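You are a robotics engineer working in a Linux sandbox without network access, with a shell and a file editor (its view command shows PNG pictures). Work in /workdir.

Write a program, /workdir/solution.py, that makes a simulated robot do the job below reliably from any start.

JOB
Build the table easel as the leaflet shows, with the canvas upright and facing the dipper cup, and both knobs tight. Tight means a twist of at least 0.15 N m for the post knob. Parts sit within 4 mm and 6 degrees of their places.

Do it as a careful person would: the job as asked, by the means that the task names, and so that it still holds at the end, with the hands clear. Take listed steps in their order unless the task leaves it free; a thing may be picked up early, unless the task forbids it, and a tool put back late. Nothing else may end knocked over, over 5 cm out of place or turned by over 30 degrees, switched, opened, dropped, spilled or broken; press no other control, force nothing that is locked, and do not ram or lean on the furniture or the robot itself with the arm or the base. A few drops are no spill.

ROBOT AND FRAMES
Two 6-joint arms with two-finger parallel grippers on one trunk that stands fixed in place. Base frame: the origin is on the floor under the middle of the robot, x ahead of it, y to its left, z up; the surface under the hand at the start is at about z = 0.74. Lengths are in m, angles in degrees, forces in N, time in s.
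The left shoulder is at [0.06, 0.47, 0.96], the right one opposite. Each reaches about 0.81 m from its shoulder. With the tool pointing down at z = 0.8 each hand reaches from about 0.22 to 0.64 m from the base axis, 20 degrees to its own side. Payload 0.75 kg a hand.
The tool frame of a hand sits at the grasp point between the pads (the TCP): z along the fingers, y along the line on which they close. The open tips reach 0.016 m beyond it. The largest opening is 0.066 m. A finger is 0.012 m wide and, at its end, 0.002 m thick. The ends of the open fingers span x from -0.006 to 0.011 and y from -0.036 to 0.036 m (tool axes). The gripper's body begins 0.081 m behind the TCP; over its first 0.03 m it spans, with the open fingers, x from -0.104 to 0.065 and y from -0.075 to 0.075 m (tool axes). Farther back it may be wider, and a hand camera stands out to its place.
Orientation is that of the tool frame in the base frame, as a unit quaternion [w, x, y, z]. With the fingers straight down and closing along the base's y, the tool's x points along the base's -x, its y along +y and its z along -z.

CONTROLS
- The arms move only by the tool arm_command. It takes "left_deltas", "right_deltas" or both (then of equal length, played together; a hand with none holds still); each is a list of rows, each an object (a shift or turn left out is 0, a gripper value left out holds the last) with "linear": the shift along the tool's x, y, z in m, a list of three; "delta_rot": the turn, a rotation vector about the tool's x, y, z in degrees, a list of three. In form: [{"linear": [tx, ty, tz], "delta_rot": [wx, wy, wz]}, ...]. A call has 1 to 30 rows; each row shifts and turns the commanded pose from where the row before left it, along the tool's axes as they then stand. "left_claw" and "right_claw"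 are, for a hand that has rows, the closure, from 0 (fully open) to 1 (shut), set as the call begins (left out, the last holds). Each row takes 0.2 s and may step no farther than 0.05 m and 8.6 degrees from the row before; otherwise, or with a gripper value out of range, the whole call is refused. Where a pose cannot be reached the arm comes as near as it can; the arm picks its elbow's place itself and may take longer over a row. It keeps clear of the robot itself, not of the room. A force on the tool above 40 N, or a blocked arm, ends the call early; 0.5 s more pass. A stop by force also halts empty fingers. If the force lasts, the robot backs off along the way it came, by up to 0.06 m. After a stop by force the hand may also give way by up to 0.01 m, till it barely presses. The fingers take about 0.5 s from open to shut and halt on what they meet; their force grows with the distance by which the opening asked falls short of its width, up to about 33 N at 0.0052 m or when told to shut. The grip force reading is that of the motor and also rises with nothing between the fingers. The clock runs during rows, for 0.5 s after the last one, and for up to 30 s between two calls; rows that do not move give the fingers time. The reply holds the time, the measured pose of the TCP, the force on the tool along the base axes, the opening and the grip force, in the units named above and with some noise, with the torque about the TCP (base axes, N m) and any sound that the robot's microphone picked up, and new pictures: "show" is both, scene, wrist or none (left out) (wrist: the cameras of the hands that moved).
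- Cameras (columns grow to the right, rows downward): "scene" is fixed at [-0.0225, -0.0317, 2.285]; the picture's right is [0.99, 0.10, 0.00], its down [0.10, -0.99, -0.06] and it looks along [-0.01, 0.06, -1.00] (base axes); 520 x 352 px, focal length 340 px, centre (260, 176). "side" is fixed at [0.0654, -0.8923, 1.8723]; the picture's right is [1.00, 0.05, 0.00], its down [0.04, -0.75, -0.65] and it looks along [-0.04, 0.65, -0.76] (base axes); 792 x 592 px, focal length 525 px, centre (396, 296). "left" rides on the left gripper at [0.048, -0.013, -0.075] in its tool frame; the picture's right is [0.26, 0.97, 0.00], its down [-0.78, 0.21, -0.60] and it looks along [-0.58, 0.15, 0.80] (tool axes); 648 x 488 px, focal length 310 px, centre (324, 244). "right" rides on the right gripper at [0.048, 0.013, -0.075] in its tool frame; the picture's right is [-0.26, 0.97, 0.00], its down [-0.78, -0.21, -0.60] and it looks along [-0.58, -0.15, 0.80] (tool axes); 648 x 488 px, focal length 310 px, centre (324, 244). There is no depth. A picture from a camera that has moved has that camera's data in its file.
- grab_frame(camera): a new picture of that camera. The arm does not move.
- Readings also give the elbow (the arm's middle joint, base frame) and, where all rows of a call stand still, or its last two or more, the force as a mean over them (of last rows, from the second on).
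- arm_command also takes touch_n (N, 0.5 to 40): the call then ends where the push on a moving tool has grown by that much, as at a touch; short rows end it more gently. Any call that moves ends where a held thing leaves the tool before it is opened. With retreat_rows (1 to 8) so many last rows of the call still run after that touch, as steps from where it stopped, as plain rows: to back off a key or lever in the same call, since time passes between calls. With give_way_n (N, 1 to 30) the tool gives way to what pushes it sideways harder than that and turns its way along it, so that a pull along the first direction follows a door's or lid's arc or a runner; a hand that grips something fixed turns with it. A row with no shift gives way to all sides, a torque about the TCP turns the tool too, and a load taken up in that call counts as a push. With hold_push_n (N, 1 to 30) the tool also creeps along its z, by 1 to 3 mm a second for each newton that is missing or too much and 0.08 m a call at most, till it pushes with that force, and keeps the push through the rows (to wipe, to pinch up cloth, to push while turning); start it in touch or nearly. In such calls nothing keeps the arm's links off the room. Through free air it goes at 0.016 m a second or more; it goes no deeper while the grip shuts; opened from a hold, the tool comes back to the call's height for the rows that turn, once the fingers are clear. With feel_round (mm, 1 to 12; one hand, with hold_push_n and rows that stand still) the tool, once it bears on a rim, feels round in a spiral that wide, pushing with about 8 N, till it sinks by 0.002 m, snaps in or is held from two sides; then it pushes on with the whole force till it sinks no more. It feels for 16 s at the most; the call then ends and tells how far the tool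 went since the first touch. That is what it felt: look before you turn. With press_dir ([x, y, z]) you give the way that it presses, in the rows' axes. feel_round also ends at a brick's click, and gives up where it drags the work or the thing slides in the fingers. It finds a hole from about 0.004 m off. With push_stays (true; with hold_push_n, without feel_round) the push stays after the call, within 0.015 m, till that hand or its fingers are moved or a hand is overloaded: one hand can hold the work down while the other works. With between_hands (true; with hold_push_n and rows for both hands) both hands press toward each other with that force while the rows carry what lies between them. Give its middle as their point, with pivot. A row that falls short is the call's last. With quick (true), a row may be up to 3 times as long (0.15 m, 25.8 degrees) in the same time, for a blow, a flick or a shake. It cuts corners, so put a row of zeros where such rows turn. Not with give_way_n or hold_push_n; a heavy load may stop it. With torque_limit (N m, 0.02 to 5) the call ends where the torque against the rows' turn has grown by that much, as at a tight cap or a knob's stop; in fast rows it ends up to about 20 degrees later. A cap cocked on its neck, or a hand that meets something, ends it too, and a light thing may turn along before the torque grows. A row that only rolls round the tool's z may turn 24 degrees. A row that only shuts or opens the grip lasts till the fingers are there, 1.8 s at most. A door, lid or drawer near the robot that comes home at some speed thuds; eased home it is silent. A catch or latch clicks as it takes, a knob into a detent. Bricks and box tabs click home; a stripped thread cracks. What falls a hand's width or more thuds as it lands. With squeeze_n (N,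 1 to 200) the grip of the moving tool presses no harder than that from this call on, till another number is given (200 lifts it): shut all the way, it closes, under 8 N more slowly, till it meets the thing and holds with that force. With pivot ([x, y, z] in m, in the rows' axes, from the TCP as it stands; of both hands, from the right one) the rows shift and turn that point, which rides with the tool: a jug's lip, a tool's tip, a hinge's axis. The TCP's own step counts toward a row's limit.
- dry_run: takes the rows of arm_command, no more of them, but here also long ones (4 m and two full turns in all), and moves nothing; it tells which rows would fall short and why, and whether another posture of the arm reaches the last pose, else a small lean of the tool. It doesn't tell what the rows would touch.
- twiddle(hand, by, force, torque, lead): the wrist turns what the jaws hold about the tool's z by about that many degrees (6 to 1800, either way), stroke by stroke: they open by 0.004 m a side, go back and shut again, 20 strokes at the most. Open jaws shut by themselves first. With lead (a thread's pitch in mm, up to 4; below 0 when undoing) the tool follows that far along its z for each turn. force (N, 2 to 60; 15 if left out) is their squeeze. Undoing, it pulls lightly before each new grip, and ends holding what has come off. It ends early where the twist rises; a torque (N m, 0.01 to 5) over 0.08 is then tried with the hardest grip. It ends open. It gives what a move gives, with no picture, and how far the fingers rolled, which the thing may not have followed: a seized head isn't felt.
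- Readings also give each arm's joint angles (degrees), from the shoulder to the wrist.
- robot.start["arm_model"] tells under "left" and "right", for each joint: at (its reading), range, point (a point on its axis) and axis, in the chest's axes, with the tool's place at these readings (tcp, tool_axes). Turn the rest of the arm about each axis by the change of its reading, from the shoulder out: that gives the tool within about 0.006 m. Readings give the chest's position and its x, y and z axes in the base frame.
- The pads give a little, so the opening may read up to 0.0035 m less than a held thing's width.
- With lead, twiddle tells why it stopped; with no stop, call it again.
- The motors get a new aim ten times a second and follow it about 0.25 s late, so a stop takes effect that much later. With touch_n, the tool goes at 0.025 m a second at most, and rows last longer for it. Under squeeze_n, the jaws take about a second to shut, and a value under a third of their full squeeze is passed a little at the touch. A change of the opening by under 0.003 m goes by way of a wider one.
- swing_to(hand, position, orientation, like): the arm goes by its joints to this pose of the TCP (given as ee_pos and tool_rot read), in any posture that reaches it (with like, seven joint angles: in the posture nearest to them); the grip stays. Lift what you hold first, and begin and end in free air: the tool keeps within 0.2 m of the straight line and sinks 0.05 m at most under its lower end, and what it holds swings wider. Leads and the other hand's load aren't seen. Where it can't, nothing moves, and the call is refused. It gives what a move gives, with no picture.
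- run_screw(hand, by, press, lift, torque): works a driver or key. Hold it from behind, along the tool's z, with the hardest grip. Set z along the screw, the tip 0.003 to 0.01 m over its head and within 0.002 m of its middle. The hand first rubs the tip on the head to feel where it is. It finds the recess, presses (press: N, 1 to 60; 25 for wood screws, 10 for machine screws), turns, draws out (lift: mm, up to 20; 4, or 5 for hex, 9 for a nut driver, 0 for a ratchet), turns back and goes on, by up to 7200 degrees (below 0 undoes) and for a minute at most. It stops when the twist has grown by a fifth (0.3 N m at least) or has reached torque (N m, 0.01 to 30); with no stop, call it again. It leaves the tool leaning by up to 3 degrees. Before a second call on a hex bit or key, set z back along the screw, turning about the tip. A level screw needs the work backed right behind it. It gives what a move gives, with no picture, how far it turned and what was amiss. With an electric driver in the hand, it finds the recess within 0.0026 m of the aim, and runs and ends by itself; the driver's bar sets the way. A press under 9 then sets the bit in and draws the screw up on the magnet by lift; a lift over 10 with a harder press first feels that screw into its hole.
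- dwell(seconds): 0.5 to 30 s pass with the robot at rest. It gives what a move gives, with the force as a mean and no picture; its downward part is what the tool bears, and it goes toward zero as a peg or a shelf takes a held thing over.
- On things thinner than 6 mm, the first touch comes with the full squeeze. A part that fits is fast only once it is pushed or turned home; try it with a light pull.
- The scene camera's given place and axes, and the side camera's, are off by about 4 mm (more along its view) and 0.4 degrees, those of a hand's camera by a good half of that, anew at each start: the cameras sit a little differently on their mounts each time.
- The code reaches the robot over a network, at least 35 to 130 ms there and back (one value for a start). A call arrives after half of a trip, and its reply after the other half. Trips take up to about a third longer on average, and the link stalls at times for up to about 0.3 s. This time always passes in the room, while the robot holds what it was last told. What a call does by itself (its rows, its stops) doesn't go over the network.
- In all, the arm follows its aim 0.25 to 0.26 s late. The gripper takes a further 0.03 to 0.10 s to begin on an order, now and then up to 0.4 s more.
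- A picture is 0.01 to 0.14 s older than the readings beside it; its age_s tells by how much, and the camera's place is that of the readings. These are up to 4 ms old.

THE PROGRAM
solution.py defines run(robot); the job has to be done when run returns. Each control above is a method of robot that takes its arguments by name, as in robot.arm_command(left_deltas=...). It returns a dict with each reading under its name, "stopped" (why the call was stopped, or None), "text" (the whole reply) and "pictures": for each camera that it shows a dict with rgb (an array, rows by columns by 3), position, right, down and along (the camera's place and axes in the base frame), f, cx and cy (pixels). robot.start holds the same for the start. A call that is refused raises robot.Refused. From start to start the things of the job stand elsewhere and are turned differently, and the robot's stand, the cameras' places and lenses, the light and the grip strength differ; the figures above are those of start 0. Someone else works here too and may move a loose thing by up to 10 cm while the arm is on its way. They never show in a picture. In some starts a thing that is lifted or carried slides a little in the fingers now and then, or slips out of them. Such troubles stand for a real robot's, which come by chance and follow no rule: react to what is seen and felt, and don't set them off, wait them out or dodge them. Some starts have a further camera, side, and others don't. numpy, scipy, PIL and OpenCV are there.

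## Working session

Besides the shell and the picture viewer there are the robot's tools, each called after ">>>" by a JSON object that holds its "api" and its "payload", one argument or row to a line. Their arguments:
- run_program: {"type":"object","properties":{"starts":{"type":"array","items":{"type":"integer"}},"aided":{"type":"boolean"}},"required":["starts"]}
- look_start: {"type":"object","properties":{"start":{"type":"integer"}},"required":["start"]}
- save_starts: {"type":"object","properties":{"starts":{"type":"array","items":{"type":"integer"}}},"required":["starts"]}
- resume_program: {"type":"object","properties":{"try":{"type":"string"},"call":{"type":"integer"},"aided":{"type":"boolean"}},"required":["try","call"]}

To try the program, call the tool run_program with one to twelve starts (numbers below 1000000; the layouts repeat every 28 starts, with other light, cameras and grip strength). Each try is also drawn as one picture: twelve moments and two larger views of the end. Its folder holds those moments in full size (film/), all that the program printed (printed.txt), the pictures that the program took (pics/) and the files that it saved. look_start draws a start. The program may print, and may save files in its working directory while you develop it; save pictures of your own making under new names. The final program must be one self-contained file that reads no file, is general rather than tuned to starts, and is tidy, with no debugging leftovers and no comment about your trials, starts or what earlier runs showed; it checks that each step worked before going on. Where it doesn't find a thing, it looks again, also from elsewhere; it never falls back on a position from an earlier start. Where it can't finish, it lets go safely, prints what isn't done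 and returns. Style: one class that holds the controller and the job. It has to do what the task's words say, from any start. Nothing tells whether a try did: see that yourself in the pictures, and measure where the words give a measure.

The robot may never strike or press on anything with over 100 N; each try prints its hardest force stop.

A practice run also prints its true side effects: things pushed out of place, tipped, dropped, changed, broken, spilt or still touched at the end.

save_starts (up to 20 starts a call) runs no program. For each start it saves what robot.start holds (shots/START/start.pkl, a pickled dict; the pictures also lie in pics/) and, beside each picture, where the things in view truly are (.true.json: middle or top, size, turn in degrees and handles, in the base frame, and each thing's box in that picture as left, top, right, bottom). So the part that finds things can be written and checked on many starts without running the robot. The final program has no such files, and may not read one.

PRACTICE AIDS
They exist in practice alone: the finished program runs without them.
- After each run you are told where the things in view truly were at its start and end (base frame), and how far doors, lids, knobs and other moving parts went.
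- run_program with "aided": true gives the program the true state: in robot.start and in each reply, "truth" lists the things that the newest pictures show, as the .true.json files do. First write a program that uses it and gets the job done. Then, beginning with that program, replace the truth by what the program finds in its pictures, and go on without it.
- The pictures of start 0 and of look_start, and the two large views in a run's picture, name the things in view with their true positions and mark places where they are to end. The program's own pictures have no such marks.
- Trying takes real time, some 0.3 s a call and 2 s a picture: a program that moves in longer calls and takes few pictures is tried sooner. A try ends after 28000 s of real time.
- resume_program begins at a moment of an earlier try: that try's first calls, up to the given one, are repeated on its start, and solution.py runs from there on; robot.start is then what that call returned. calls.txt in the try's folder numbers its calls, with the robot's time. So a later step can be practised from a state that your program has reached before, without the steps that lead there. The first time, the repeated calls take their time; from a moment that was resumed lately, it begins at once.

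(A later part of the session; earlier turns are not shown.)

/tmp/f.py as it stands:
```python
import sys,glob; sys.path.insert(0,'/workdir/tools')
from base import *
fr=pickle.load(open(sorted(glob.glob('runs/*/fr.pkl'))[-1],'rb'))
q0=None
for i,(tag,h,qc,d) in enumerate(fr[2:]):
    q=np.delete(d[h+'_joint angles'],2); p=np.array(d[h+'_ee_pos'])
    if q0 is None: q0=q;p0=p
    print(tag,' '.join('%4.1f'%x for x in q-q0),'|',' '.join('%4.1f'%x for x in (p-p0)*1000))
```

```bash
cd /workdir; cat src/g_handle.py src/i_job.py src/z_main.py
```

```text
    # ------------------------------------------------------------ taking and leaving

    def take(self, move):
        """Closes the hand on the thing as planned."""
        arm, thing = move.arm, move.thing
        self.swing(self.other(arm), PARKED)
        self.set_jaws(arm, move.opening)
        self.swing(arm, self.solve(arm, way_out(thing.pose @ move.grip, LIFT), move.bend))
        self.locate(thing, self.look(arm))
        goal = shift(0, 0, -8 * abs(move.grip[2, 1])) @ thing.pose @ move.grip
        self.glide(arm, way_out(goal, LIFT))
        self.glide(arm, shift(0, 0, 6) @ goal, 6)
        self.settle(arm, goal, tolerance=1)
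        arm.move, move.origin = move, thing.pose
        self.set_jaws(arm, 0)
        if not -3.5 < arm.opening + 1 - GRIPS[thing.kind].width < (3.5 if move.final else 9):
            self.release(move, LIFT)
            raise LookupError(f"the fingers missed the {thing.kind}", thing)
        arm.load, arm.hold = thing, inv(move.grip)

    def release(self, move, rise):
        arm, move.arm.load = move.arm, None
        self.set_jaws(arm, move.opening)
        self.glide(arm, way_out(self.tool(arm, arm.target), rise), 8)

    def lift(self, arm):
        self.glide(arm, shift(0, 0, LIFT) @ self.tool(arm, arm.target), 5)

    def put_down(self, move, spot):
        """Carries the thing to a spot and leaves it there as it stood when it was taken."""
        arm, thing, goal = move.arm, move.thing, spot @ inv(move.arm.hold)
        self.swing(arm, self.solve(arm, shift(0, 0, LIFT) @ goal))
        for height, pace in ((LIFT, 10), (6, 6), (-1.5, 2)):
            self.glide(arm, shift(0, 0, height) @ goal, pace)
        thing.pose = spot
        self.release(move, LIFT)
        self.locate(thing, self.look(arm))

    def relay(self, move):
        self.take(move)
        self.lift(move.arm)
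        self.put_down(move, move.goal)

    def drag(self, move):
        """Slides the foot along its path and looks where it has got to."""
        arm = move.arm
        self.take(move)
        tools = move.path @ move.grip
        for some in np.array_split(tools[1:], len(tools) // 6 + 1):
            self.follow(arm, np.vstack([self.line(arm, a, b, 8) for a, b in
                                        zip([self.tool(arm, arm.target), *some], some)]))
        self.foot.pose = on_table(*self.foot.pose[:2, 3], heading(self.foot.pose))
        self.release(move, LIFT)
        self.view_foot(arm)

    def view_foot(self, arm):
        corners = apply(self.foot.pose, grid((-100, 100), (-70, 70), PLATE + 1))
        self.go_and_see(arm, corners, (280, 320), (55, 70, 85))
        views = self.look(arm)
        self.locate(self.foot, views)
        self.learn_from_easel(views)

    def see_load(self, arm, views):
        """Finds how the load lies between the pads, where it can slide and swing but not askew.
        Gives how firmly they hold it."""
        load, pad = arm.load, self.tool(arm) @ shift(*PAD)
        ideal = self.tool(arm) @ inv(arm.move.grip)
        slid = untwist(inv(pad) @ load.pose @ inv(ideal) @ pad) * (1, 0, 1, 0, 1, 0)
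        load.pose = pad @ twist(slid) @ inv(pad) @ ideal
        firm = BETWEEN_PADS @ carried_over(inv(load.pose) @ pad)
        before = load.pose
        fit(views, [(load, firm)], self.things, (6, 4, 3, 2))
        if load.support < 0.8:
            unmoved = load.support + 0.08, load.pose
            load.pose, slides = before, grid(span(10, 1), 0, span(10, 1), 0, span(14, 1), 0)
            load.pose = hunt(views, [load], pad, slides, self.things) @ before
            fit(views, [(load, firm)], self.things, (6, 4, 3, 2))
            _, load.pose = max(unmoved, (load.support, load.pose), key=first)
        return firm

    def mounted(self, *kinds):
        return [step.part for step in self.steps
                if step.part and (step.kind in kinds or not kinds)]

    def measure(self, watchers):
        """Finds how the load lies in the first watcher's hand and how the easel stands, as that
        hand sees them. False if the easel does not show where it should."""
        arm, views = watchers[0], self.look(*watchers)
        easel_shows = self.fit_easel(views, (arm.load, self.see_load(arm, views[:1])))
        arm.hold = inv(self.tool(arm)) @ arm.load.pose
        return easel_shows

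    def fit_easel(self, views, *others):
        """Finds the foot, the mounted parts and the other things, as the first camera sees them.
        False if the easel does not show where it should."""
        easel, sideways = [self.foot, *self.mounted()], grid(span(6, .5), span(6, .5), 0, 0, 0, 0)
        before = on_table(*self.foot.pose[:2, 3], heading(self.foot.pose))
        self.set_easel(before)
        self.set_easel(hunt(views[:1], easel, views[0].pose, sideways, self.things) @ self.foot.pose)
        for view in views[1:]:
            error = hunt([view], easel + [thing for thing, _ in others], view.pose, sideways, self.things)
            view.pose = inv(error) @ view.pose
        loose = [(self.foot, ON_SITE)] + [(part, MOUNTED) for part in easel[1:]]
        fit(views, loose + list(others), self.things, view_holds=[STEADY, ADRIFT][:len(views)])
        shows = np.average([p.support for p in easel], weights=[p.shown + 0.1 for p in easel]) > 0.4
        if not shows:
            self.set_easel(before)
        return shows

    def set_easel(self, pose):
        self.foot.pose = pose
        for part in self.mounted():
            part.pose = pose @ part.seat

    # ------------------------------------------------------------ mounting

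    def guides(self, step):
        """The things that the part of this step fits into or onto."""
        if step.kind in ("post", "cup"):
            return [self.foot]
        if step.kind == "canvas":
            return self.mounted("ledge")
        return [post for post in self.mounted("post") if abs(step.seat - post.seat)[0, 3] < 99]

    def on_the_way(self, step, seat, height):
        """The pose of the part at this height over its seat, in line with its guides."""
        pose = shift(0, 0, height) @ seat
        places, offsets = [], []
        for guide in self.guides(step):
            ideal = np.eye(4) if guide is self.foot else guide.seat
            spots = self.fitting_points(step, pose)
            if guide.kind == "post":
                spots = np.array([[*ideal[:2, 3], min(pose[2, 3], STUD_TOP)]])
            places.append(spots)
            offsets.append(apply(inv(self.foot.pose) @ guide.pose @ inv(ideal), spots) - spots)
        places, offsets = np.vstack(places), np.vstack(offsets)
        arms = places[:, 0] - places[:, 0].mean()
        yaw = np.degrees(arms @ offsets[:, 1] / (arms @ arms + 1))
        return self.foot.pose @ shift(*offsets.mean(0)) @ pose @ turn(Z, yaw)

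    @staticmethod
    def fitting_points(step, pose):
        """Where the underside of the part meets its guides."""
        reach = {"ledge": 80, "clamp": 80, "rail": 80, "canvas": 60}.get(step.kind, 0)
        return apply(pose, grid((-reach, reach), 10 * (step.kind == "ledge"), 0))

    def height_over(self, step, seat, part):
        """How high the part's highest fitting point stands over its seat."""
        return self.fitting_points(step, inv(self.foot.pose @ seat) @ part.pose)[:, Z].max()

    def mount(self, step, move):
        """Carries the part over its seat, lowers it home and sees that it stays there."""
        arm, part = move.arm, move.thing
        seat = step.seat @ turn(Z, 90 * np.round(heading(inv(self.foot.pose) @ move.goal) / 90))

        def tool_at(height):
            return self.on_the_way(step, seat, height) @ inv(arm.hold)

        if step.kind == "knob":
            seat = seat @ turn(Z, STROKE / 2 + SIDE[arm.hand] * self.solve(arm, tool_at(0))[5])
        self.swing(arm, self.solve(arm, tool_at(step.rise)))
        watchers = self.post_watchers(arm, step, seat, tool_at)
        if not (self.measure(watchers) and self.insert(step, seat, watchers, tool_at)):
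            self.glide(arm, tool_at(step.rise))
            self.put_down(move, move.origin)
            raise LookupError(f"the {part.kind} found no way in", self.foot)
        if step.kind == "knob":
            self.tighten(move, self.on_the_way(step, seat, 3) @ move.grip)
        self.release(move, step.rise)
        self.confirm(step, part, seat, watchers)

    def post_watchers(self, arm, step, seat, tool_at):
        """Brings the other hand's camera to where it sees the fit from another side, if it can.
        Gives the arms that watch."""
        helper = self.other(arm)
        stroke = self.solve(arm, np.array([tool_at(h) for h in np.linspace(0, step.rise, 5)]))
        mouth = self.fitting_points(step, self.on_the_way(step, seat, step.entry))
        sight = unit(mouth.mean(0) - (tool_at(step.entry) @ CAMERA[arm.hand])[:3, 3])
        watching = self.go_and_see(helper, np.vstack([mouth + (0, 0, 2), mouth + (0, 0, 8)]),
                                   np.array([130, 170, 220]) + norm(mouth[0] - mouth[1]) / 2,
                                   (15, 25, 35, 45), sight, self.body(arm, stroke).reshape(-1, 4))
        return [arm, helper][:1 + watching]

    def insert(self, step, seat, watchers, tool_at):
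        """Tries the measured place and others round it. False if the part is still in the hand
        and not home; one that slips out here may well have fallen home."""
        arm, asides = watchers[0], sorted(1.2 * grid(span(1, 1), span(1, 1), 0), key=norm)
        with contextlib.suppress(LookupError):
            self.glide(arm, tool_at(step.rise))
            for aside in (shift(*aside) for aside in asides[:1] + asides):
                self.glide(arm, tool_at(step.entry + 7), 6)
                self.measure(watchers)
                self.settle(arm, aside @ tool_at(step.entry + 2), self.fitting_points(step, arm.hold))
                if self.lower(step, seat, watchers, lambda height: aside @ tool_at(height)):
                    return True
        return not arm.load

    def lower(self, step, seat, watchers, tool_at):
        """Lowers the part into its fit and rubs it round where it catches. False if it stays caught."""
        arm, inside = watchers[0], max(step.entry - 7, step.home)
        stages = np.linspace(inside, step.home, int(np.ceil((inside - step.home - 1) / 32)) + 1)
        for height in stages:
            at_an_end = height in (inside, step.home)
            limit = height + (3.8 if at_an_end else 7)
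            self.glide(arm, tool_at(height), 1.5 if height == inside else 5)
            for radius in (2.5, 5):
                if step.kind != "knob" and self.height_over(step, seat, arm.load) > limit:
                    self.rub(arm, tool_at(height), self.fitting_points(step, arm.hold), radius)
            if at_an_end:
                self.measure(watchers)
            if self.height_over(step, seat, arm.load) > limit:
                return False
        return True

    def confirm(self, step, part, seat, watchers):
        """Sees that the part is on its seat, if need be from a second place."""
        step.part, part.seat = part, seat
        for again in (False, True):
            if again:
                self.set_easel(self.foot.pose)
                self.park()
                watchers = watchers[:1]
                self.go_and_see(watchers[0], apply(part.pose, part.shape.points[::9]), (220, 260),
                                (30, 45, 60))
            views = self.look(*watchers)
            if self.fit_easel(views) and part.support > 0.45:
                return self.learn_from_easel(views)
        step.part = part.seat = None
        raise LookupError(f"the {part.kind} is not on its seat", part)

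    # ------------------------------------------------------------ screwing

    def tighten(self, move, goal):
        """Screws the knob down its stud, stroke by stroke, until it resists as a tight one does."""
        arm, total, greatest, firm_strokes = move.arm, 0, 0, 0
        centred = arm.load and norm((arm.hold - inv(move.grip))[:2, 3]) < 2.5
        arm.load = None
        while total < 2.5 * FREE_THREAD:
            if total or not centred:
                self.regrip(move, goal)
            turned, greatest = self.wind(arm, brisk=total < FREE_THREAD - 1 and greatest < 0.15)
            total, firm_strokes = total + max(turned, 60), firm_strokes + (greatest > FIRM)
            if greatest > TIGHT or firm_strokes > 1:
                return
        raise RuntimeError("a knob does not become tight")

    def regrip(self, move, goal):
        """Opens, winds the wrist back above the knob and closes on it again."""
        arm = move.arm
        self.set_jaws(arm, 44)
        self.glide(arm, shift(0, 0, 10) @ self.tool(arm, arm.target), 5)
        self.roll(arm, SIDE[arm.hand] * (self.solve(arm, goal) - arm.target)[5])
        self.settle(arm, goal, tolerance=1)
        self.set_jaws(arm, 0)
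        if abs(arm.opening + 1 - SCREWING.width) > 3:
            self.release(move, LIFT)
            raise LookupError("the knob is not on its stud", move.thing)

    def wind(self, arm, brisk):
        """One stroke of the wrist: in one go while the thread runs free, else in steps that get
        shorter as the twist grows. Gives the angle turned and the greatest twist."""
        start = arm.target[5]
        greatest = felt = stalled = 0
        if brisk:
            self.roll(arm, STROKE, pace=12, torque_limit=0.1)
        while abs(arm.target[5] - start) < STROKE - 10 and greatest < TIGHT and stalled < 20:
            degrees = np.clip((TIGHT - felt) / 0.01, 3, 18)
            replies = [self.roll(arm, degrees, pace=10)]
            axis = self.tool(arm)[:3, Z]
            while len(replies) < (3 if -axis @ replies[0][arm.hand + "_wrist_torque"] > 0.1 else 1):
                replies.append(self.robot.dwell(seconds=0.5))
            felt = -axis @ np.mean([reply[arm.hand + "_wrist_torque"] for reply in replies], axis=0)
            stalled = stalled + degrees if greatest > max(felt, 0.12) else 0
            greatest = max(greatest, felt)
        return abs(arm.target[5] - start), greatest

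    # ------------------------------------------------------------ the job

    def persist(self, action, tries, failure):
        """Repeats an action until it reports success, finding again whatever goes astray."""
        for _ in range(tries):
            try:
                if action():
                    return
            except LookupError as mishap:
                reason, lost = mishap.args
                print(f"Looking again: {reason}.")
                self.seek(lost)
        raise RuntimeError(failure)

    def prepare(self):
        """One move toward having the foot at its site and each part where it can be mounted from.
        True if nothing is left to do."""
        path, _ = self.foot_path(self.site)
        if path is None:
            raise RuntimeError("there is no free way for the foot")
        for step in self.steps:
            if not step.prepared or step.kind in LOOSE and self.swept(path, self.candidates(step)[:1]):
                move = self.plan_clearing(step, path)
                if move:
                    self.relay(move)
                step.prepared = True
                if move:
                    return False
        miss = untwist(inv(self.site) @ self.foot.pose)
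        if norm(miss[:2]) < 10 and abs(miss[5]) < 4:
            self.site = self.foot.pose
            return True
        move = self.plan_drag(path)
        if move is None:
            raise RuntimeError("the foot cannot be brought within reach of both hands")
        self.drag(move)
        return False

    def advance(self, step):
        """One move for a step of the leaflet. True if the step is done."""
        if not self.mounted():
            self.persist(self.prepare, 25, "the foot could not be brought to its place")
        self.site = on_table(*self.foot.pose[:2, 3], heading(self.foot.pose))
        move = self.plan(step)
        if move is None:
            raise RuntimeError(f"the {step.kind} cannot be reached")
        if move.final:
            self.take(move)
            self.lift(move.arm)
            self.mount(step, move)
        else:
            self.relay(move)
        return move.final

    def build(self):
        self.persist(self.survey, 2, "the cameras could not be calibrated")
        self.choose_site()
        for step in self.steps:
            self.persist(functools.partial(self.advance, step), 8, f"the {step.kind} does not go in")

    def withdraw(self):
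        """Leaves what a hand still holds, where it was taken from if the way is open, and parks."""
        troubles = RuntimeError, LookupError, self.robot.Refused
        for arm in self.arms.values():
            with contextlib.suppress(*troubles):
                if arm.load and self.clearance(arm, arm.joints) > 2:
                    self.put_down(arm.move, arm.move.origin)
            with contextlib.suppress(*troubles):
                if arm.shut:
                    self.release(arm.move, LIFT)
        with contextlib.suppress(*troubles):
            self.park()

    def run(self):
        try:
            self.build()
        except (RuntimeError, LookupError, ValueError, self.robot.Refused) as trouble:
            print(f"Stopped: {trouble}.")
        self.withdraw()
        missing = [step.kind for step in self.steps if not step.part]
        print(f"Not done: {', '.join(missing)}." if missing else "The easel is built.")


def run(robot):
    EaselBuilder(robot).run()
```

```bash
cd /workdir; cat exp/common.py exp/full.py; cat mkx.sh mk.py lg st vm va py; ls tools runs | head -120
```

```text
import resource
class Com(Base):
    def err(s,arm,goal,pt=(0,0,0)):
        T=s.tool(arm); return np.r_[(apply(T,np.array([pt]))-apply(goal,np.array([pt])))[0],untwist(T@inv(goal))[3:]]
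    def F(s,arm): return s.robot.last[arm.hand+'_ft_force']
    def look(s,*arms):
        s.looked=EaselBuilder.look(s,*arms); return s.looked
    def vs(s,t):
        T=[tpose(x) for x in s.robot.seen.values() if KIND.get(x['name'])==t.kind]
        if not T: return ''
        P=min(T,key=lambda P:norm(P[:3,3]-t.pose[:3,3])); p=t.shape.period
        return 'err %.0f/%.0f'%(norm((P-t.pose)[:3,3]),abs((heading(inv(P)@t.pose)+p/2)%p-p/2))
    def find(s,kind,views,mosaic):
        t=EaselBuilder.find(s,kind,views,mosaic); s.p('find',kind,t.pose[:3,3].round(0),'%.0f m %.2f s %.2f'%(heading(t.pose),t.merit,t.support),s.vs(t)); return t
    def add(s,t,views):
        EaselBuilder.add(s,t,views)
        if t.kind=='holder': s.p('posts',['%.2f'%p.support for p in s.get('post')])
    def seek(s,lost):
        s.ck('seek '+lost.kind); s.p('  at',lost.pose[:3,3].round(0))
        try: EaselBuilder.seek(s,lost)
        finally: s.tr(lost.kind)
    def calibrate(s):
        r=EaselBuilder.calibrate(s); s.p('calib',len(r),'med %.1f max %.1f'%(np.median(r),r.max()),r[-2:].round(1)); return r
    def locate(s,t,views):
        T=t.pose
        try: EaselBuilder.locate(s,t,views)
        finally: s.p('  locate',t.kind,untwist(inv(T)@t.pose)[[0,1,2,5]].round(1),'sup %.2f/%.0f'%(t.support,t.shown),s.vs(t)); s.show(views,[t])
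    def take(s,m):
        s.p('take',m.thing.kind,m.arm.hand,'cost %.0f tilt %.0f'%(m.cost,np.degrees(np.arcsin(-m.grip[2,0]))),m.thing.pose[:3,3].round(0),'final' if m.final else m.goal[:2,3]); EaselBuilder.take(s,m); s.p('  grip %.1f'%m.arm.opening,s.robot.last[m.arm.hand+'_grasp_force'],s.err(m.arm,m.thing.pose@m.grip).round(1))
    def fit_easel(s,views,*others):
        F=s.foot.pose; r=EaselBuilder.fit_easel(s,views,*others); others=[o[0] for o in others]; L=[s.foot,*s.mounted()]
        f=lambda T:' '.join('%.1f'%x for x in untwist(T))
        s.p('  foot' if r else '  NOFOOT',f(inv(F)@s.foot.pose),'|',' '.join('%s %.2f/%.0f'%(x.kind,x.support,x.shown) for x in (L[:3]+L[3:][-1:]+others)),'' if others or len(L)<2 else 'SEAT '+f(inv(s.foot.pose@L[-1].seat)@L[-1].pose)); s.show(views,L+list(others)); return r
    def measure(s,watchers):
        arm=watchers[0]; H=arm.hold; r=EaselBuilder.measure(s,watchers); s.p('  hold',untwist(inv(H)@arm.hold).round(1),len(watchers)); return r
    def lower(s,step,seat,watchers,tool_at):
        s.said=None; r=EaselBuilder.lower(s,step,seat,watchers,tool_at); s.p('  LOWER',step.kind,r); return r
    def height_over(s,step,seat,part):
        h=EaselBuilder.height_over(s,step,seat,part); arm=[a for a in s.arms.values() if a.load is part][0]
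        if s.said!=s.robot.n:
            o=s.fitting_points(step,part.pose)-s.fitting_points(step,s.on_the_way(step,seat,h)); s.said=s.robot.n
            s.p('  h %.1f'%h,o[:1+(step.kind in('ledge','clamp','rail','canvas'))].ravel().round(1),s.F(arm))
        return h
    def rub(s,arm,goal,points,radius):
        s.p('  RUB',radius); EaselBuilder.rub(s,arm,goal,points,radius)
    def settle(s,arm,goal,points=((0,0,0),),tolerance=.7):
        n=s.robot.n; EaselBuilder.settle(s,arm,goal,points,tolerance); s.p('  settled in',s.robot.n-n,(apply(s.tool(arm),np.array(points))-apply(goal,np.array(points))).ravel().round(1))
    def wind(s,arm,brisk):
        n=s.robot.n; r=EaselBuilder.wind(s,arm,brisk); s.p('  wind %.0f %.2f'%r,'%.1f'%arm.opening,s.robot.n-n,'tz %.2f'%(-s.tool(arm)[:3,2]@s.robot.last[arm.hand+'_wrist_torque'])); return r
    def follow(s,arm,path,**o):
        r=EaselBuilder.follow(s,arm,path,**o)
        if arm.load is s.foot and s.foot: s.p('  drag lag',s.err(arm,s.tool(arm,arm.target)).round(1),s.F(arm))
        return r
    def prepare(s):
        s.ck('prepare'); return EaselBuilder.prepare(s)
    def advance(s,step):
        s.ck('step %s rss %d'%(step.kind,resource.getrusage(0).ru_maxrss/1024)); return EaselBuilder.advance(s,step)
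    def choose_site(s):
        s.ck('surveyed'); EaselBuilder.choose_site(s); s.p('site',s.site[:2,3],heading(s.site))
    def withdraw(s):
        if __import__('sys').exc_info()[0] is None: s.ck('withdraw')
        EaselBuilder.withdraw(s)
    def build(s):
        try:
            if not s.sightings: s.persist(s.survey,2,'calib')
            if s.site is None: s.choose_site()
            for step in s.steps:
                if not step.part: s.persist(functools.partial(s.advance,step),8,step.kind)
        except Exception: traceback.print_exc(file=__import__('sys').stdout); raise
class Dev(Com):
    def main(s): s.run()
#!/bin/bash
cd /workdir; f=$1; shift; cat exp/common.py exp/$f.py > /tmp/exp.py; ./mk.py /tmp/exp.py "$@"
#!/usr/bin/env python3
"""mk.py [exp.py [run call]] -> solution.py ; without args: the final file"""
import sys,glob,base64,os
os.chdir('/workdir')
parts=sorted(glob.glob('src/*.py')); src=''.join(open(f).read() for f in parts)
open('tools/easel.py','w').write(src+open('tools/devlib.py').read())
if len(sys.argv)>1:
    st=''
    if len(sys.argv)>3: st=base64.b64encode(open(glob.glob('runs/%s*/ck_%s.pkl'%(sys.argv[2],sys.argv[3]))[0],'rb').read()).decode()
    src+=open('tools/devlib.py').read()+open(sys.argv[1]).read()+'\nSTATE=%r\n'%st
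compile(src,'solution.py','exec'); open('solution.py','w').write(src)
#!/bin/bash
# lg RUN START [from-call] [to-call]
awk -v a=${3:-0} -v b=${4:-99999} '{ if (match($0,/^\[[0-9]+ [0-9]+s\]/)) {n=substr($1,2)+0; ok=1} else ok=($0 ~ /STOPPED|Looking|Stopped|Not done|built|truth |Error|Refused|^real/) ; if (ok && n>=a && n<=b) print substr($0,1,200)}' runs/$1_start$2/printed.txt
#!/usr/bin/env python3
import cv2,numpy as np,glob,sys,os
d=glob.glob('/workdir/runs/%s*'%sys.argv[1])[0]
if len(sys.argv)==2: print(sorted(os.path.basename(f)[4:-4] for f in glob.glob(d+'/dbg_*'))); sys.exit()
ims=[cv2.imread(glob.glob(d+'/dbg_*%s.jpg'%n.zfill(3))[0]) for n in sys.argv[2:]]
T=[im[:,i:i+648] for im in ims for i in range(0,im.shape[1],648)]
if len(T)%2: T.append(0*T[0])
cv2.imwrite('/workdir/view/a.png',np.vstack([np.hstack(T[i:i+2]) for i in range(0,len(T),2)]))
#!/bin/bash
export OMP_NUM_THREADS=1 OPENBLAS_NUM_THREADS=1
echo "$@" | tr ' ' '\n' | timeout 560 xargs -P2 -n1 /workdir/py /workdir/tools/mock.py 2>&1 | sort -n
#!/bin/bash
export OMP_NUM_THREADS=1 OPENBLAS_NUM_THREADS=1
echo "$@" | tr ' ' '\n' | timeout 560 xargs -P2 -n1 /workdir/py /workdir/tools/virt.py 2>&1 | grep "^[0-9]" | sort -n
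#!/bin/bash
cd /workdir; rm -f view/a.png; PYTHONPATH=$PYTHONPATH:/workdir/tools exec python3 "$@"
runs:
003_start0
004_start11
005_start9
006_start2
007_start2
008_start2
009_start2
010_start2
011_start2
012_start2
013_start2
014_start2
015_start2
016_start2
017_start2
018_start2
019_start2
020_start2
021_start2
022_start2
023_start2
024_start2
025_start2
026_start2
027_start2
028_start2
029_start2
030_start2
031_start2
032_start0
032_start1
032_start4
032_start5
033_start10
033_start11
033_start13
033_start18
033_start19
033_start20
033_start22
033_start23
033_start26
033_start27
033_start3
033_start7
034_start0
034_start1
034_start10
034_start13
034_start14
034_start2
034_start3
034_start4
034_start5
034_start7
034_start8
034_start9
035_start13
035_start41
035_start69
035_start97
036_start1
036_start11
036_start19
036_start20
036_start22
036_start24
036_start3
036_start4
036_start5
036_start6
036_start7

tools:
base.py
calib_sets.py
devlib.py
dims.py
easel.py
geo.py
k.py
k2.pkl
k2.py
k3.py
lagfit.py
lay.py
lay2.py
mock.py
off.py
sets.py
virt.py
vis.py
```

```bash
cd /workdir; cat tools/devlib.py tools/off.py tools/sets.py tools/mock.py tools/virt.py
```

```text
# ================= DEV =================
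import pickle, io, time, os, base64, traceback
np.set_printoptions(suppress=True, linewidth=200, precision=2)
KIND={'leaflet':'leaflet','easel foot':'foot','easel post':'post','square collar':'collar','grooved ledge':'ledge','landscape canvas':'canvas','clamp bar':'clamp','head rail':'rail','dipper cup':'cup','post knob':'knob','canvas rest':'rest','post holder':'holder'}
class Proxy:
    def __init__(s,robot,n=0): s.r=robot; s.start=robot.start; s.Refused=robot.Refused; s.n=n; s.log=[]; s.truth=robot.start.get('truth'); s.t=robot.start['time']; s.ctl=None; s.seen={}; s.last=robot.start
    def __getattr__(s,name):
        def call(**k):
            d=getattr(s.r,name)(**k); s.n+=1; s.last=d
            if d.get('truth'):
                s.truth=d['truth']
                for t in s.truth: s.seen[t['name'],tuple(np.round(t['centre'],2))]=t
            s.t=d.get('time',s.t)
            if d.get('stopped'): print('   STOPPED',s.n,name,d['stopped'])
            s.log.append((s.n,name,k,{a:b for a,b in d.items() if a not in('pictures','truth')}))
            return d
        return call
class Pk(pickle.Pickler):
    def persistent_id(s,o):
        for k,v in SHAPES.items():
            if o is v: return k
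class Un(pickle.Unpickler):
    def persistent_load(s,k): return SHAPES[k]
def dumps(o):
    f=io.BytesIO(); Pk(f).dump(o); return f.getvalue()
def loads(b): return Un(io.BytesIO(b)).load()
def tpose(t): return shift(*(np.array(t['centre'])*1000-[0,0,t['size'][2]*500]))@turn(Z,t['yaw'])
def draw(view,things,scene,z=1):
    im=cv2.resize(np.clip(view.image[...,::-1],0,255).astype(np.uint8),None,fx=z,fy=z,interpolation=cv2.INTER_CUBIC)
    for t in things:
        for p in (outline(view,t,scene).pixels+.5)*z-.5: cv2.circle(im,(int(p[0]*16),int(p[1]*16)),10+3*z,(0,0,255),-1,cv2.LINE_AA,4)
    return im
class Base(EaselBuilder):
    def __init__(s,robot,state=None):
        s.moves=[]; s.meta=[]
        if state:
            n,d=loads(state); s.__dict__.update(d); s.robot=Proxy(robot,n)
            if 'left_ee_pos' in robot.start: s.read(robot.start)
        else: EaselBuilder.__init__(s,Proxy(robot))
    def p(s,*a): print('[%d %.0fs]'%(s.robot.n,s.robot.t),*a)
    def state(s): return {k:v for k,v in s.__dict__.items() if k not in('robot','moves','meta','looked')}
    def ck(s,tag=''):
        open('ck_%d.pkl'%s.robot.n,'wb').write(dumps((s.robot.n,s.state()))); s.p('CK',tag,'cpu %.0f'%time.process_time())
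    def steer(s,arm,aims,**o):
        q0=arm.joints; a0=arm.aim; r=EaselBuilder.steer(s,arm,aims,**o); s.moves.append((s.robot.n,'steer',arm.hand,q0,a0,np.array(aims),arm.joints,arm.load and arm.load.kind)); return r
    def swing_leg(s,arm,joints):
        q0=arm.joints; a0=arm.aim
        try: EaselBuilder.swing_leg(s,arm,joints)
        except s.robot.Refused as e: s.p('REFUSED',q0,joints,e); raise
        s.moves.append((s.robot.n,'swing',arm.hand,q0,a0,arm.aim[None],arm.joints,arm.load and arm.load.kind))
    def make_view(s,arm,picture):
        v=EaselBuilder.make_view(s,arm,picture); v.n=s.robot.n
        s.meta.append(dumps(dict(n=v.n,hand=v.hand,joints=v.joints,pose=v.pose,balls=v.balls,opening=arm.opening,tune=arm.tune,things=[(t.kind,t.pose) for t in s.things if hasattr(t,"kind")],truth=s.robot.last.get('truth'))))
        return v
    def show(s,views,things,tag='',z=1):
        cv2.imwrite('dbg_%03d%s.jpg'%(views[0].n,tag),np.hstack([draw(v,things,s.things,z) for v in views]))
    def tr(s,*kinds):
        for t in s.robot.truth or []:
            if KIND.get(t['name']) in kinds: print('    truth',t['name'],t['centre'],t['yaw'],t['tilt'],t['foot_top_z'],{k:v for k,v in t.items() if k not in('name','centre','size','yaw','tilt','box','foot_top_z')} or '')
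    def get(s,kind): return [t for t in s.things if t.kind==kind]
    def finish(s):
        pickle.dump((s.moves,s.meta,s.robot.log),open('trace.pkl','wb'))
def run(robot):
    c=Dev(robot,base64.b64decode(STATE) if STATE else None); t=time.time()
    try: c.main()
    except Exception: traceback.print_exc(file=__import__('sys').stdout)
    finally: c.ck('end'); c.finish(); print('real %.0f s cpu %.0f'%(time.time()-t,time.process_time()))
import sys,glob; sys.path.insert(0,'/workdir/tools')
from easel import *
KEEP=False
class NoRobot:
    start={'time':0}; Refused=Exception
def load(run,n,cls=Base): return cls(NoRobot(),open(glob.glob('/workdir/runs/%s*/ck_%s.pkl'%(run,n))[0],'rb').read())
def views(run,c=None):
    d=glob.glob('/workdir/runs/%s*'%run)[0]; out=[]
    F={h:sorted((f for f in glob.glob(d+'/pics/*_%s.png'%h)),key=lambda f:int(f.split('/')[-1].split('_')[0])) for h in HANDS}
    for b in pickle.load(open(d+'/trace.pkl','rb'))[1]:
        m=loads(b); v=Record(**m); out.append(v)
    for v in out[::-1]: v.file=F[v.hand].pop()
    return out
def ready(v,tune=None):
    tune=v.tune if tune is None else tune
    v.rgb=cv2.imread(v.file)[...,::-1]; v.image=cv2.GaussianBlur(np.ascontiguousarray(v.rgb),(0,0),.7); v.focal=309.7; v.centre=np.array([323.5,243.5]); v.maps=None; v.rgb=v.rgb if KEEP else None
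    mount=tuned_mount(v.hand,tune); v.pose=tuned_tool(v.hand,tune,v.joints)@mount; v.free=finger_free(v,mount,v.opening); return v
from off import *
SETS={int(d.split('start')[1]):os.path.basename(d) for d in glob.glob('/workdir/runs/03[23]_*')}
def tr(s): return pickle.load(open('/workdir/runs/%s/truth.pkl'%SETS[s],'rb'))
def tthings(s): return [new_thing(KIND[t['name']],tpose(t)) for t in tr(s) if t['name'] in KIND]
def tviews(s):
    T=pickle.load(open('/workdir/runs/%s/tune.pkl'%SETS[s],'rb')); return [ready(v,T[v.hand]) for v in views(SETS[s])]
from virt import *
import virt
class Rob:
    class Refused(Exception): pass
    n=0; t=0; seen={}; truth=None
    def dwell(s,seconds): s.n+=1; return s.c.reply()
class M(V):
    """kinematic stand-in: arms go where they are sent, vision finds things where they are supposed"""
    def __init__(s,k):
        V.__init__(s,k); s.robot=Rob(); s.robot.c=s; s.sightings=[1]; s.site=None; s.k=k; s.spun=0; s.notes=[]; s.low=99
        for a in s.arms.values(): a.aim=a.target=a.joints; a.way=np.zeros(6); a.shut=False
    def reply(s,arm=None):
        s.robot.n+=1
        for a in s.arms.values():
            if a.load: a.load.pose=s.tool(a)@a.hold
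        r={'stopped':None}
        for h,a in s.arms.items(): r[h+'_wrist_torque']=-s.tool(a)[:3,2]*(.04+max(0,s.spun-2160)*.007)
        return r
    def steer(s,arm,aims,**o):
        t=tool_pose(arm.hand,np.vstack([arm.aim,aims])); st=untwist(inv(t[:-1])@t[1:])
        roll=norm(st[:,:5])<1e-3
        if not (norm(st[:,:3]).max()<50 and (norm(st[:,3:])<np.where(roll,24,8.6)).all()): s.notes.append('ROW %s'%st[norm(st[:,3:]).argmax()].round(1))
        if slack(aims).min()<-.5: s.notes.append('LIMIT %s'%aims[slack(aims).argmin()].round(0))
        if arm.shut and not arm.load: s.spun+=SIDE[arm.hand]*(arm.target-arm.joints)[5]
        arm.aim=aims[-1]; arm.joints=arm.target; s.robot.t+=.2*len(aims)+1.5; return s.reply()
    def swing_leg(s,arm,joints):
        arm.way=np.tanh((joints-arm.joints)/.3); arm.aim=joints-lag(arm.hand,joints,arm.way); arm.joints=arm.target=joints; s.robot.t+=2.2; s.reply()
    def set_jaws(s,arm,opening,squeeze=200):
        EaselBuilder.set_jaws(s,arm,opening); arm.opening=opening or GRIPS[arm.move.thing.kind].width-1
    def look(s,*arms): s.robot.t+=1; s.robot.n+=1; return [None]*len(arms)
    def locate(s,t,v): pass
    def see_load(s,arm,v): pass
    def learn_from_easel(s,v): s.spun=0
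    def fit_easel(s,v,*o):
        s.set_easel(s.foot.pose)
        for p in s.mounted(): p.support=1
        return True
    def post_watchers(s,*a):
        w=EaselBuilder.post_watchers(s,*a)
        if len(w)<2: s.notes.append('alone:'+a[1].kind)
        return w
    def build(s):
        s.choose_site()
        for step in s.steps:
            if s.get(step.kind): s.persist(functools.partial(s.advance,step),8,step.kind)
def mock(k):
    t=time.time(); c=M(k)
    try: c.build(); c.withdraw(); r='ok'
    except Exception as e: r='FAIL %r %s %s'%(e,[s.kind for s in c.steps if not s.part][:1],[f.name for f in traceback.extract_tb(e.__traceback__)][2:])
    print(k,r,c.robot.n,'calls %.0f s'%c.robot.t,' '.join(dict.fromkeys(c.notes)),'cpu %.0f'%(time.time()-t),flush=True); return c
if __name__=='__main__':
    for k in map(int,sys.argv[1:]): mock(k)
from sets import *
from lay import truth
class V(Base):
    def __init__(s,k):
        s.arms={h:Record(hand=h,tune=np.zeros(18),load=None,joints=PARKED,opening=66,bias=0) for h in HANDS}; s.steps=leaflet_steps(); s.random=np.random.default_rng(0)
        T=tthings(k) if k in SETS else [new_thing(KIND[t['name']],tpose(t)) for t in truth(k) if t['name'] in KIND]
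        s.things=T; g=s.get
        if not g('holder'): a,b=g('post'); P=a.pose.copy(); P[:3,3]=(a.pose[:3,3]+b.pose[:3,3])/2-(0,0,6); T.append(new_thing('holder',P))
        if not g('rest'): T.append(new_thing('rest',g('canvas')[0].pose@shift(0,0,-6)))
        s.foot=g('foot')[0]
        ys=np.hstack([apply(t.pose,t.shape.points)[:,1] for t in T if t.kind!='leaflet'])
        T.append(obstacle((170,1000,max(450,ys.max()+50),900,0,830),(170,1000,-900,min(-450,ys.min()-50),0,830)))
def d(m):
    x=''
    if m.thing.kind in AWKWARD_GRIPS:
        g=AWKWARD_GRIPS[m.thing.kind]; i=np.where(abs(g.tool-m.grip).max((1,2))<1e-9)[0]
        if len(i) and not m.final:
            p=(m.grip@shift(*PAD))[:3,3]; r=untwist(g.pulled[i[0]]); x='*(x%.0f z%.0f t%.0f l%.0f s%.0f)'%(p[0],p[2],np.degrees(np.arcsin(-m.grip[2,0])),r[3],r[5])
    return '%s%s%.0f%s'%(m.thing.kind[:4],m.arm.hand[0].upper(),m.cost,x)
def sim(k):
    c=V(k); o=[]; t0=time.time()
    try:
        c.choose_site(); o.append('site %.0f %.0f %.0f'%(*c.site[:2,3],heading(c.site)))
        for rnd in range(4):
            path,_=c.foot_path(c.site)
            if rnd and not c.swept(path,c.loose_parts()): break
            for st in c.steps:
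                if st.kind in LOOSE and c.candidates(st):
                    m=c.plan_clearing(st,path)
                    if m: o.append('clr:'+d(m)); m.thing.pose=m.goal
        else: o.append('FAIL clear')
        for _ in range(5):
            path,_=c.foot_path(c.site); m=c.plan_drag(path); o.append('drag%s%d/%.0f'%(m.arm.hand[0].upper(),len(m.path),m.cost+5*len(m.path)+30*(len(m.path)==25))); c.foot.pose=m.path[-1]
            if len(m.path)==len(path): break
        for st in c.steps:
            if not [t for t in c.get(st.kind) if t.seat is None]: o.append('(none)'); continue
            for _ in range(4):
                m=c.plan(st)
                if not m: o.append('FAIL '+st.kind); return
                o.append(('' if m.final else 'rel:')+d(m)); m.thing.pose=m.goal
                if m.final: st.part=m.thing; m.thing.seat=inv(c.site)@m.goal; break
            else: o.append('FAIL loop'); return
    except Exception as e: o.append('FAIL %r'%e); traceback.print_exc()
    finally: print(k,' '.join(o),'%.0fs'%(time.time()-t0),flush=True)
    return c
if __name__=='__main__':
    for k in map(int,sys.argv[1:]): sim(k)
```

```bash
cd /workdir; for s in 3 20 19 1; do echo "=== $s"; n=$(./lg 036 $s | grep "CK step cup" | head -1 | sed 's/^\[\([0-9]*\).*/\1/'); ./lg 036 $s $n | head -60; done
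```

```text
=== 3
[785 1426s]   foot -1.2 0.7 -0.3 -0.0 0.1 -0.5 | foot 0.72/61 post 0.04/0 post 0.00/0 knob 0.86/112 SEAT -0.3 0.1 0.2 0.0 0.1 -0.0
[785 1426s] calib 30 med 1.3 max 2.1 [1.3 1.4]
[785 1426s] CK step cup rss 260 cpu 146
[785 1426s] take cup right cost 26 tilt 30 [ 451. -152.  740.] final
[792 1438s]   locate cup [-2.5  1.1  0.6 -0.4] sup 0.58/56 err 3/3
[796 1446s]   settled in 2 [ 0.3 -0.5  0.2]
[797 1448s]   grip 36.8 29.9 [ 1.9  0.6  0.3  0.4 -0.1  0.1]
[804 1471s]   foot 1.3 1.0 0.8 0.3 -0.1 -0.1 | foot 0.82/83 post 0.00/0 post 0.00/0 knob 0.00/0 cup 0.79/35 
[804 1471s]   hold [-2.1  0.2 -0.8 -0.1 -0.4 -0. ] 1
[807 1475s]   foot -0.3 -0.5 -0.0 -0.4 0.1 -0.1 | foot 0.68/51 post 0.00/0 post 0.00/0 knob 0.00/0 cup 0.76/35 
[807 1475s]   hold [-0.   0.2  0.1  0.1  0.2 -0. ] 1
[810 1484s]   settled in 3 [-0.1  0.1  0.1 -0.1  0.1  0.1]
[811 1486s]   h 4.9 [ 1.5  1.1 -0. ] [-0.1, -3.1, 6.5]
[812 1487s]   foot 0.2 -0.3 0.0 0.0 0.0 -0.1 | foot 0.69/39 post 0.00/0 post 0.01/0 knob 0.00/0 cup 0.79/27 
[812 1487s]   hold [-1.1 -0.1 -0.1  0.  -4.   0. ] 1
[812 1487s]   h 4.4 [ 3.1  1.2 -0. ] [-0.8, -3.4, 6.3]
[813 1488s]   h 4.2 [ 4.5  1.1 -0. ] [0.1, -1.2, 7.5]
[813 1488s]   RUB 2.5
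[814 1494s]   h 3.3 [ 3.1  0.8 -0. ] [-1.9, -7.2, 7.2]
[814 1494s]   RUB 5
[816 1502s]   foot 0.1 -0.1 0.2 -0.0 0.2 0.1 | foot 0.59/39 post 0.00/0 post 0.00/0 knob 0.00/0 cup 0.94/30 
[816 1502s]   hold [ -0.9  -0.5  -0.9  -0.1 -11.6   0. ] 1
[816 1502s]   h 1.1 [ 4.3  1.6 -0. ] [-1.9, -8.0, 5.1]
[816 1502s]   LOWER cup True
[819 1507s]   foot -0.4 0.9 0.2 -0.0 -0.3 0.3 | foot 0.71/85 post 0.53/4 post 0.00/0 cup 0.33/50 SEAT -0.0 -0.4 0.3 0.2 0.0 0.0
[828 1519s]   foot -0.3 -0.5 -0.4 0.1 -0.1 -0.1 | foot 0.73/87 post 0.00/0 post 0.80/22 cup 0.37/48 SEAT 0.2 -0.3 0.1 0.1 0.1 0.1
Looking again: the cup is not on its seat.
[828 1519s] CK seek cup cpu 166
[828 1519s]   at [299.   3. 753.]
[840 1536s] find cup [542. 204. 740.] 12 m 0.03 s 0.34 err 284/2
[862 1566s] find cup [269. 153. 740.] 12 m 0.02 s 0.27 err 151/6
    truth dipper cup [0.297, 0.006, 0.77] 96.0 15 [0.751, 0.789] 
    raise LookupError(f"the {part.kind} is not on its seat", part)
LookupError: ('the cup is not on its seat', namespace(kind='cup', shape=namespace(points=array([[ 18.61,   2.95,  28.  ],
    raise RuntimeError(f"the {lost.kind} was not found again")
RuntimeError: the cup was not found again
Stopped: the cup was not found again.
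[862 1566s] CK withdraw cpu 176
Not done: cup.
[862 1566s] CK end cpu 176
real 2410 s cpu 176
=== 20
[723 1364s]   foot 0.1 -0.4 0.3 -0.2 -0.0 0.1 | foot 0.79/58 post 0.00/0 post 0.00/0 knob 0.89/110 SEAT -0.0 -0.0 0.1 0.1 0.1 0.2
[723 1364s] calib 29 med 1.4 max 2.2 [1.9 0.8]
[723 1364s] CK step cup rss 267 cpu 132
[723 1364s] take cup right cost 26 tilt 30 [467. -85. 739.] final
[730 1376s]   locate cup [1.9 1.9 0.1 1.1] sup 0.54/60 err 2/1
[733 1382s]   settled in 1 [0.4 0.6 1.3]
[734 1384s]   grip 36.9 33.2 [ 1.4  1.7  1.4  0.5 -0.3 -0.1]
[740 1404s]   foot 0.4 -0.4 0.5 0.3 -0.0 -0.1 | foot 0.80/83 post 0.00/0 post 0.00/0 knob 0.00/0 cup 0.75/34 
[740 1404s]   hold [-0.2 -0.4 -0.8  0.8  0.2  0. ] 1
[743 1408s]   foot -0.1 -0.4 -0.1 -0.5 0.1 -0.1 | foot 0.70/53 post 0.00/0 post 0.00/0 knob 0.00/0 cup 0.78/35 
[743 1408s]   hold [ 0.4  0.2 -0.8 -0.9 -0.2 -0. ] 1
[747 1420s]   settled in 4 [ 0.1 -1.  -1.6  0.1 -1.  -1.6]
[748 1422s]   h 8.3 [ 0.7  0.1 -0. ] [-2.3, -5.5, 13.7]
[748 1422s]   RUB 2.5
[749 1428s]   h 8.5 [ 1.1  0.9 -0. ] [-3.7, -10.2, 12.0]
[749 1428s]   RUB 5
[751 1435s]   foot -0.0 -0.4 -0.1 -0.0 -0.1 -0.3 | foot 0.74/44 post 0.00/0 post 0.00/0 knob 0.00/0 cup 0.48/35 
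[751 1435s]   hold [ -0.4  -2.6   4.1 -13.6   0.1  -0. ] 1
[751 1435s]   h 12.7 [-1.2  1.1  0. ] [-4.2, -10.5, 12.4]
[751 1435s]   LOWER cup False
[753 1438s]   foot 0.1 1.2 0.1 0.7 -0.0 0.3 | foot 0.81/65 post 0.29/1 post 0.00/0 knob 0.00/0 cup 0.48/35 
[753 1438s]   hold [ 0.1 -0.7  1.   4.1 -0.4  0. ] 1
[757 1450s]   settled in 4 [-1.2  2.6  4.3 -1.2  2.6  4.3]
[758 1453s]   h 9.8 [1.1 2.1 0. ] [-9.5, -15.1, 24.5]
[758 1453s]   RUB 2.5
[759 1459s]   h 9.2 [1.3 1.9 0. ] [-8.5, -14.4, 24.2]
[759 1459s]   RUB 5
[761 1466s]   foot -0.6 -0.1 -0.3 -0.0 0.1 0.0 | foot 0.77/45 post 0.00/0 post 0.00/0 knob 0.00/0 cup 0.19/25 
[761 1466s]   hold [ 1.6 -0.5 -0.2  3.4 -0.  -0.1] 1
[761 1466s]   h 7.1 [ 1.5 -0.5  0. ] [-5.4, -12.5, 20.7]
[761 1466s]   LOWER cup False
[763 1468s]   foot 0.4 -1.1 0.2 -0.6 0.1 -0.3 | foot 0.72/44 post 0.00/0 post 0.00/0 knob 0.00/0 cup 0.86/24 
[763 1468s]   hold [-1.3  3.2 -6.2  4.2  0.3 -0. ] 1
[767 1480s]   settled in 4 [-0.3 -1.7 -1.8 -0.3 -1.7 -1.8]
[768 1482s]   h 6.1 [-0.6 -0.3  0. ] [-1.7, -3.4, 6.8]
[768 1482s]   RUB 2.5
[769 1489s]   h 5.9 [-0.8  1.6  0. ] [-2.8, -6.5, 5.3]
[769 1489s]   RUB 5
[771 1496s]   foot 0.1 0.3 -0.2 0.1 -0.2 -0.1 | foot 0.75/45 post 0.00/0 post 0.00/0 knob 0.00/0 cup 0.76/23 
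[771 1496s]   hold [-0.3 -1.9  0.9 -1.6  0.1  0. ] 1
[771 1496s]   h 6.9 [-0.6  0.6  0. ] [-0.4, -6.3, 5.6]
[771 1496s]   LOWER cup False
[773 1498s]   foot -0.1 0.8 0.2 0.3 0.1 0.6 | foot 0.77/65 post 0.00/0 post 0.00/0 knob 0.00/0 cup 0.75/34 
[773 1498s]   hold [ 0.1  1.1 -0.5  0.4 -0.   0. ] 1
[776 1508s]   settled in 3 [0.3 0.3 0.1 0.3 0.3 0.1]
[777 1510s]   h 3.4 [ 1.2 -1.4  0. ] [0.2, -1.4, 4.5]
[778 1510s]   foot 0.7 -1.1 -0.1 -0.3 0.2 -0.2 | foot 0.71/40 post 0.00/0 post 0.00/0 knob 0.00/0 cup 0.87/22 
[778 1510s]   hold [-0.1 -1.8  0.7 -0.7  0.1 -0. ] 1
[778 1510s]   h 3.8 [ 0.5 -0.7 -0. ] [0.4, -2.7, 4.5]
[779 1512s]   h -0.0 [ 0.5 -0.4 -0. ] [0.0, 1.1, 2.4]
[780 1512s]   foot -0.4 -0.3 0.0 -0.0 0.1 -0.0 | foot 0.77/36 post 0.00/0 post 0.00/0 knob 0.00/0 cup 0.90/20 
[780 1512s]   hold [ 0.1 -0.5  0.2 -0.2 -0.1 -0. ] 1
[780 1512s]   h -0.2 [ 0.3 -0.8 -0. ] [-1.1, 1.9, 3.2]
[780 1512s]   LOWER cup True
[783 1517s]   foot 0.2 0.9 0.4 0.2 -0.2 0.5 | foot 0.80/79 post 0.56/4 post 0.00/0 cup 0.73/50 SEAT 0.3 -0.5 -0.0 0.3 0.1 0.1
[783 1517s] calib 30 med 1.4 max 2.2 [0.6 1.2]
[783 1517s] CK withdraw cpu 153
The easel is built.
[788 1526s] CK end cpu 154
real 2468 s cpu 154
=== 19
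[756 1447s]   foot 0.4 0.6 0.4 0.0 -0.0 -0.1 | foot 0.79/60 post 0.82/11 post 0.22/1 knob 0.81/111 SEAT -0.2 0.0 0.4 0.0 0.1 -0.0
[756 1447s] calib 29 med 1.4 max 3.7 [3.7 1.1]
[756 1447s] CK step cup rss 260 cpu 145
[756 1447s] take cup left cost 26 tilt 30 [351. 224. 741.] final
[763 1462s]   locate cup [0.7 1.3 0.2 0.2] sup 0.71/54 err 2/7
[767 1470s]   settled in 2 [-0.7 -0.  -0.6]
[768 1472s]   grip 36.9 29.2 [ 0.3 -0.9 -0.7 -0.1 -0.  -0.2]
[773 1488s]   foot 1.1 -0.7 0.2 0.5 0.0 0.2 | foot 0.78/88 post 0.00/0 post 0.00/0 knob 0.00/0 cup 0.79/34 
[773 1488s]   hold [-0.2  2.4  0.3  1.4  0.3  0. ] 1
[776 1492s]   foot -0.1 -0.8 0.1 -0.4 -0.0 0.2 | foot 0.72/47 post 0.00/0 post 0.00/0 knob 0.00/0 cup 0.72/35 
[776 1492s]   hold [ 0.1  0.8 -1.  -0.8 -0.2  0. ] 1
[780 1504s]   settled in 4 [ 1.1 -2.2  1.1  1.1 -2.2  1.1]
[781 1506s]   h 4.8 [1.7 0.3 0. ] [-0.1, 2.5, 6.6]
[782 1507s]   foot 0.0 -0.1 0.1 -0.0 -0.0 -0.0 | foot 0.77/38 post 0.00/0 post 0.00/0 knob 0.00/0 cup 0.82/26 
[782 1507s]   hold [-0.  -1.6  0.7 -6.7  0.1 -0. ] 1
[782 1507s]   h 4.9 [0.5 0.8 0. ] [-0.7, 2.8, 5.7]
[783 1509s]   h 0.5 [ 2.7 -1.   0. ] [1.2, -1.5, 0.6]
[784 1510s]   foot 0.2 -0.1 -0.1 -0.0 0.0 0.2 | foot 0.77/37 post 0.00/0 post 0.00/0 knob 0.00/0 cup 0.89/26 
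[784 1510s]   hold [-0.5 -0.9  0.1 -1.7 -0.1  0. ] 1
[784 1510s]   h 0.4 [2.2 0.2 0. ] [2.6, -1.6, 2.0]
[784 1510s]   LOWER cup True
[787 1515s]   foot 0.1 0.6 0.3 0.1 0.0 -0.4 | foot 0.71/87 post 0.00/0 post 0.63/4 cup 0.70/50 SEAT -0.1 -0.3 0.0 0.1 -0.1 0.0
[787 1515s] calib 30 med 1.4 max 3.7 [1.1 1.2]
[787 1515s] CK withdraw cpu 160
The easel is built.
[792 1523s] CK end cpu 161
real 2347 s cpu 161
=== 1
[788 1457s]   foot 0.1 0.1 0.6 0.0 -0.1 -0.1 | foot 0.81/61 post 0.76/7 post 0.00/0 knob 0.83/111 SEAT 0.2 -0.2 0.3 0.1 0.2 0.1
[788 1457s] calib 30 med 1.0 max 2.7 [0.6 1.2]
[788 1457s] CK step cup rss 259 cpu 137
[788 1457s] take cup left cost 26 tilt 30 [250. 174. 741.] final
[796 1471s]   locate cup [-0.1 -0.8  0.2 -6.4] sup 0.73/47 err 4/3
[799 1477s]   settled in 1 [-0.1 -0.6  1. ]
[800 1479s]   grip 36.6 33.0 [ 0.2 -1.   1.  -0.2 -0.1  0.1]
[807 1498s]   foot -0.3 0.4 0.3 0.4 0.0 0.3 | foot 0.84/84 post 0.00/0 post 0.00/0 knob 0.00/0 cup 0.80/35 
[807 1498s]   hold [-0.3  1.5 -1.6  1.1  0.1  0. ] 1
[810 1502s]   foot -0.2 -0.6 -0.1 -0.4 -0.1 0.1 | foot 0.75/52 post 0.00/0 post 0.00/0 knob 0.00/0 cup 0.74/35 
[810 1502s]   hold [-0.1  0.7 -1.  -0.7 -0.2  0. ] 1
[814 1514s]   settled in 4 [ 0.2 -0.9  1.3  0.2 -0.9  1.3]
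[815 1516s]   h 5.6 [ 0.6  0.4 -0. ] [-0.6, 4.4, 9.0]
[815 1516s]   RUB 2.5
[816 1522s]   h 5.3 [ 0.7 -1.8  0. ] [1.5, -3.8, 2.3]
[816 1522s]   RUB 5
[818 1529s]   foot 0.5 -0.2 -0.2 -0.1 0.2 0.4 | foot 0.74/38 post 0.00/0 post 0.00/0 knob 0.00/0 cup 0.80/26 
[818 1529s]   hold [-0.1 -0.7  0.4 -3.   0.3 -0. ] 1
[818 1529s]   h 4.9 [ 0.8  0.1 -0. ] [1.7, -5.0, -1.3]
[819 1531s]   h 2.7 [ 2.6  0.2 -0. ] [-0.2, 2.2, 6.7]
[819 1531s]   RUB 2.5
[820 1537s]   h 2.3 [ 2.9  0.2 -0. ] [-0.1, 0.4, 5.9]
[821 1538s]   foot -0.0 0.1 0.1 -0.0 -0.1 0.1 | foot 0.79/37 post 0.00/0 post 0.00/0 knob 0.00/0 cup 0.81/25 
[821 1538s]   hold [-0.1 -0.6  0.  -1.9  0.1  0. ] 1
[821 1538s]   h 2.2 [ 2.3  0.3 -0. ] [0.1, -0.3, 3.7]
[821 1538s]   LOWER cup True
[824 1543s]   foot 0.1 0.3 0.4 0.3 0.2 -0.4 | foot 0.87/77 post 0.00/0 post 0.64/4 cup 0.76/50 SEAT 0.1 -0.3 0.1 0.2 0.0 -0.0
[824 1543s] calib 31 med 1.0 max 2.7 [1.2 2.1]
[824 1543s] CK withdraw cpu 153
The easel is built.
[829 1552s] CK end cpu 153
real 2319 s cpu 153
```

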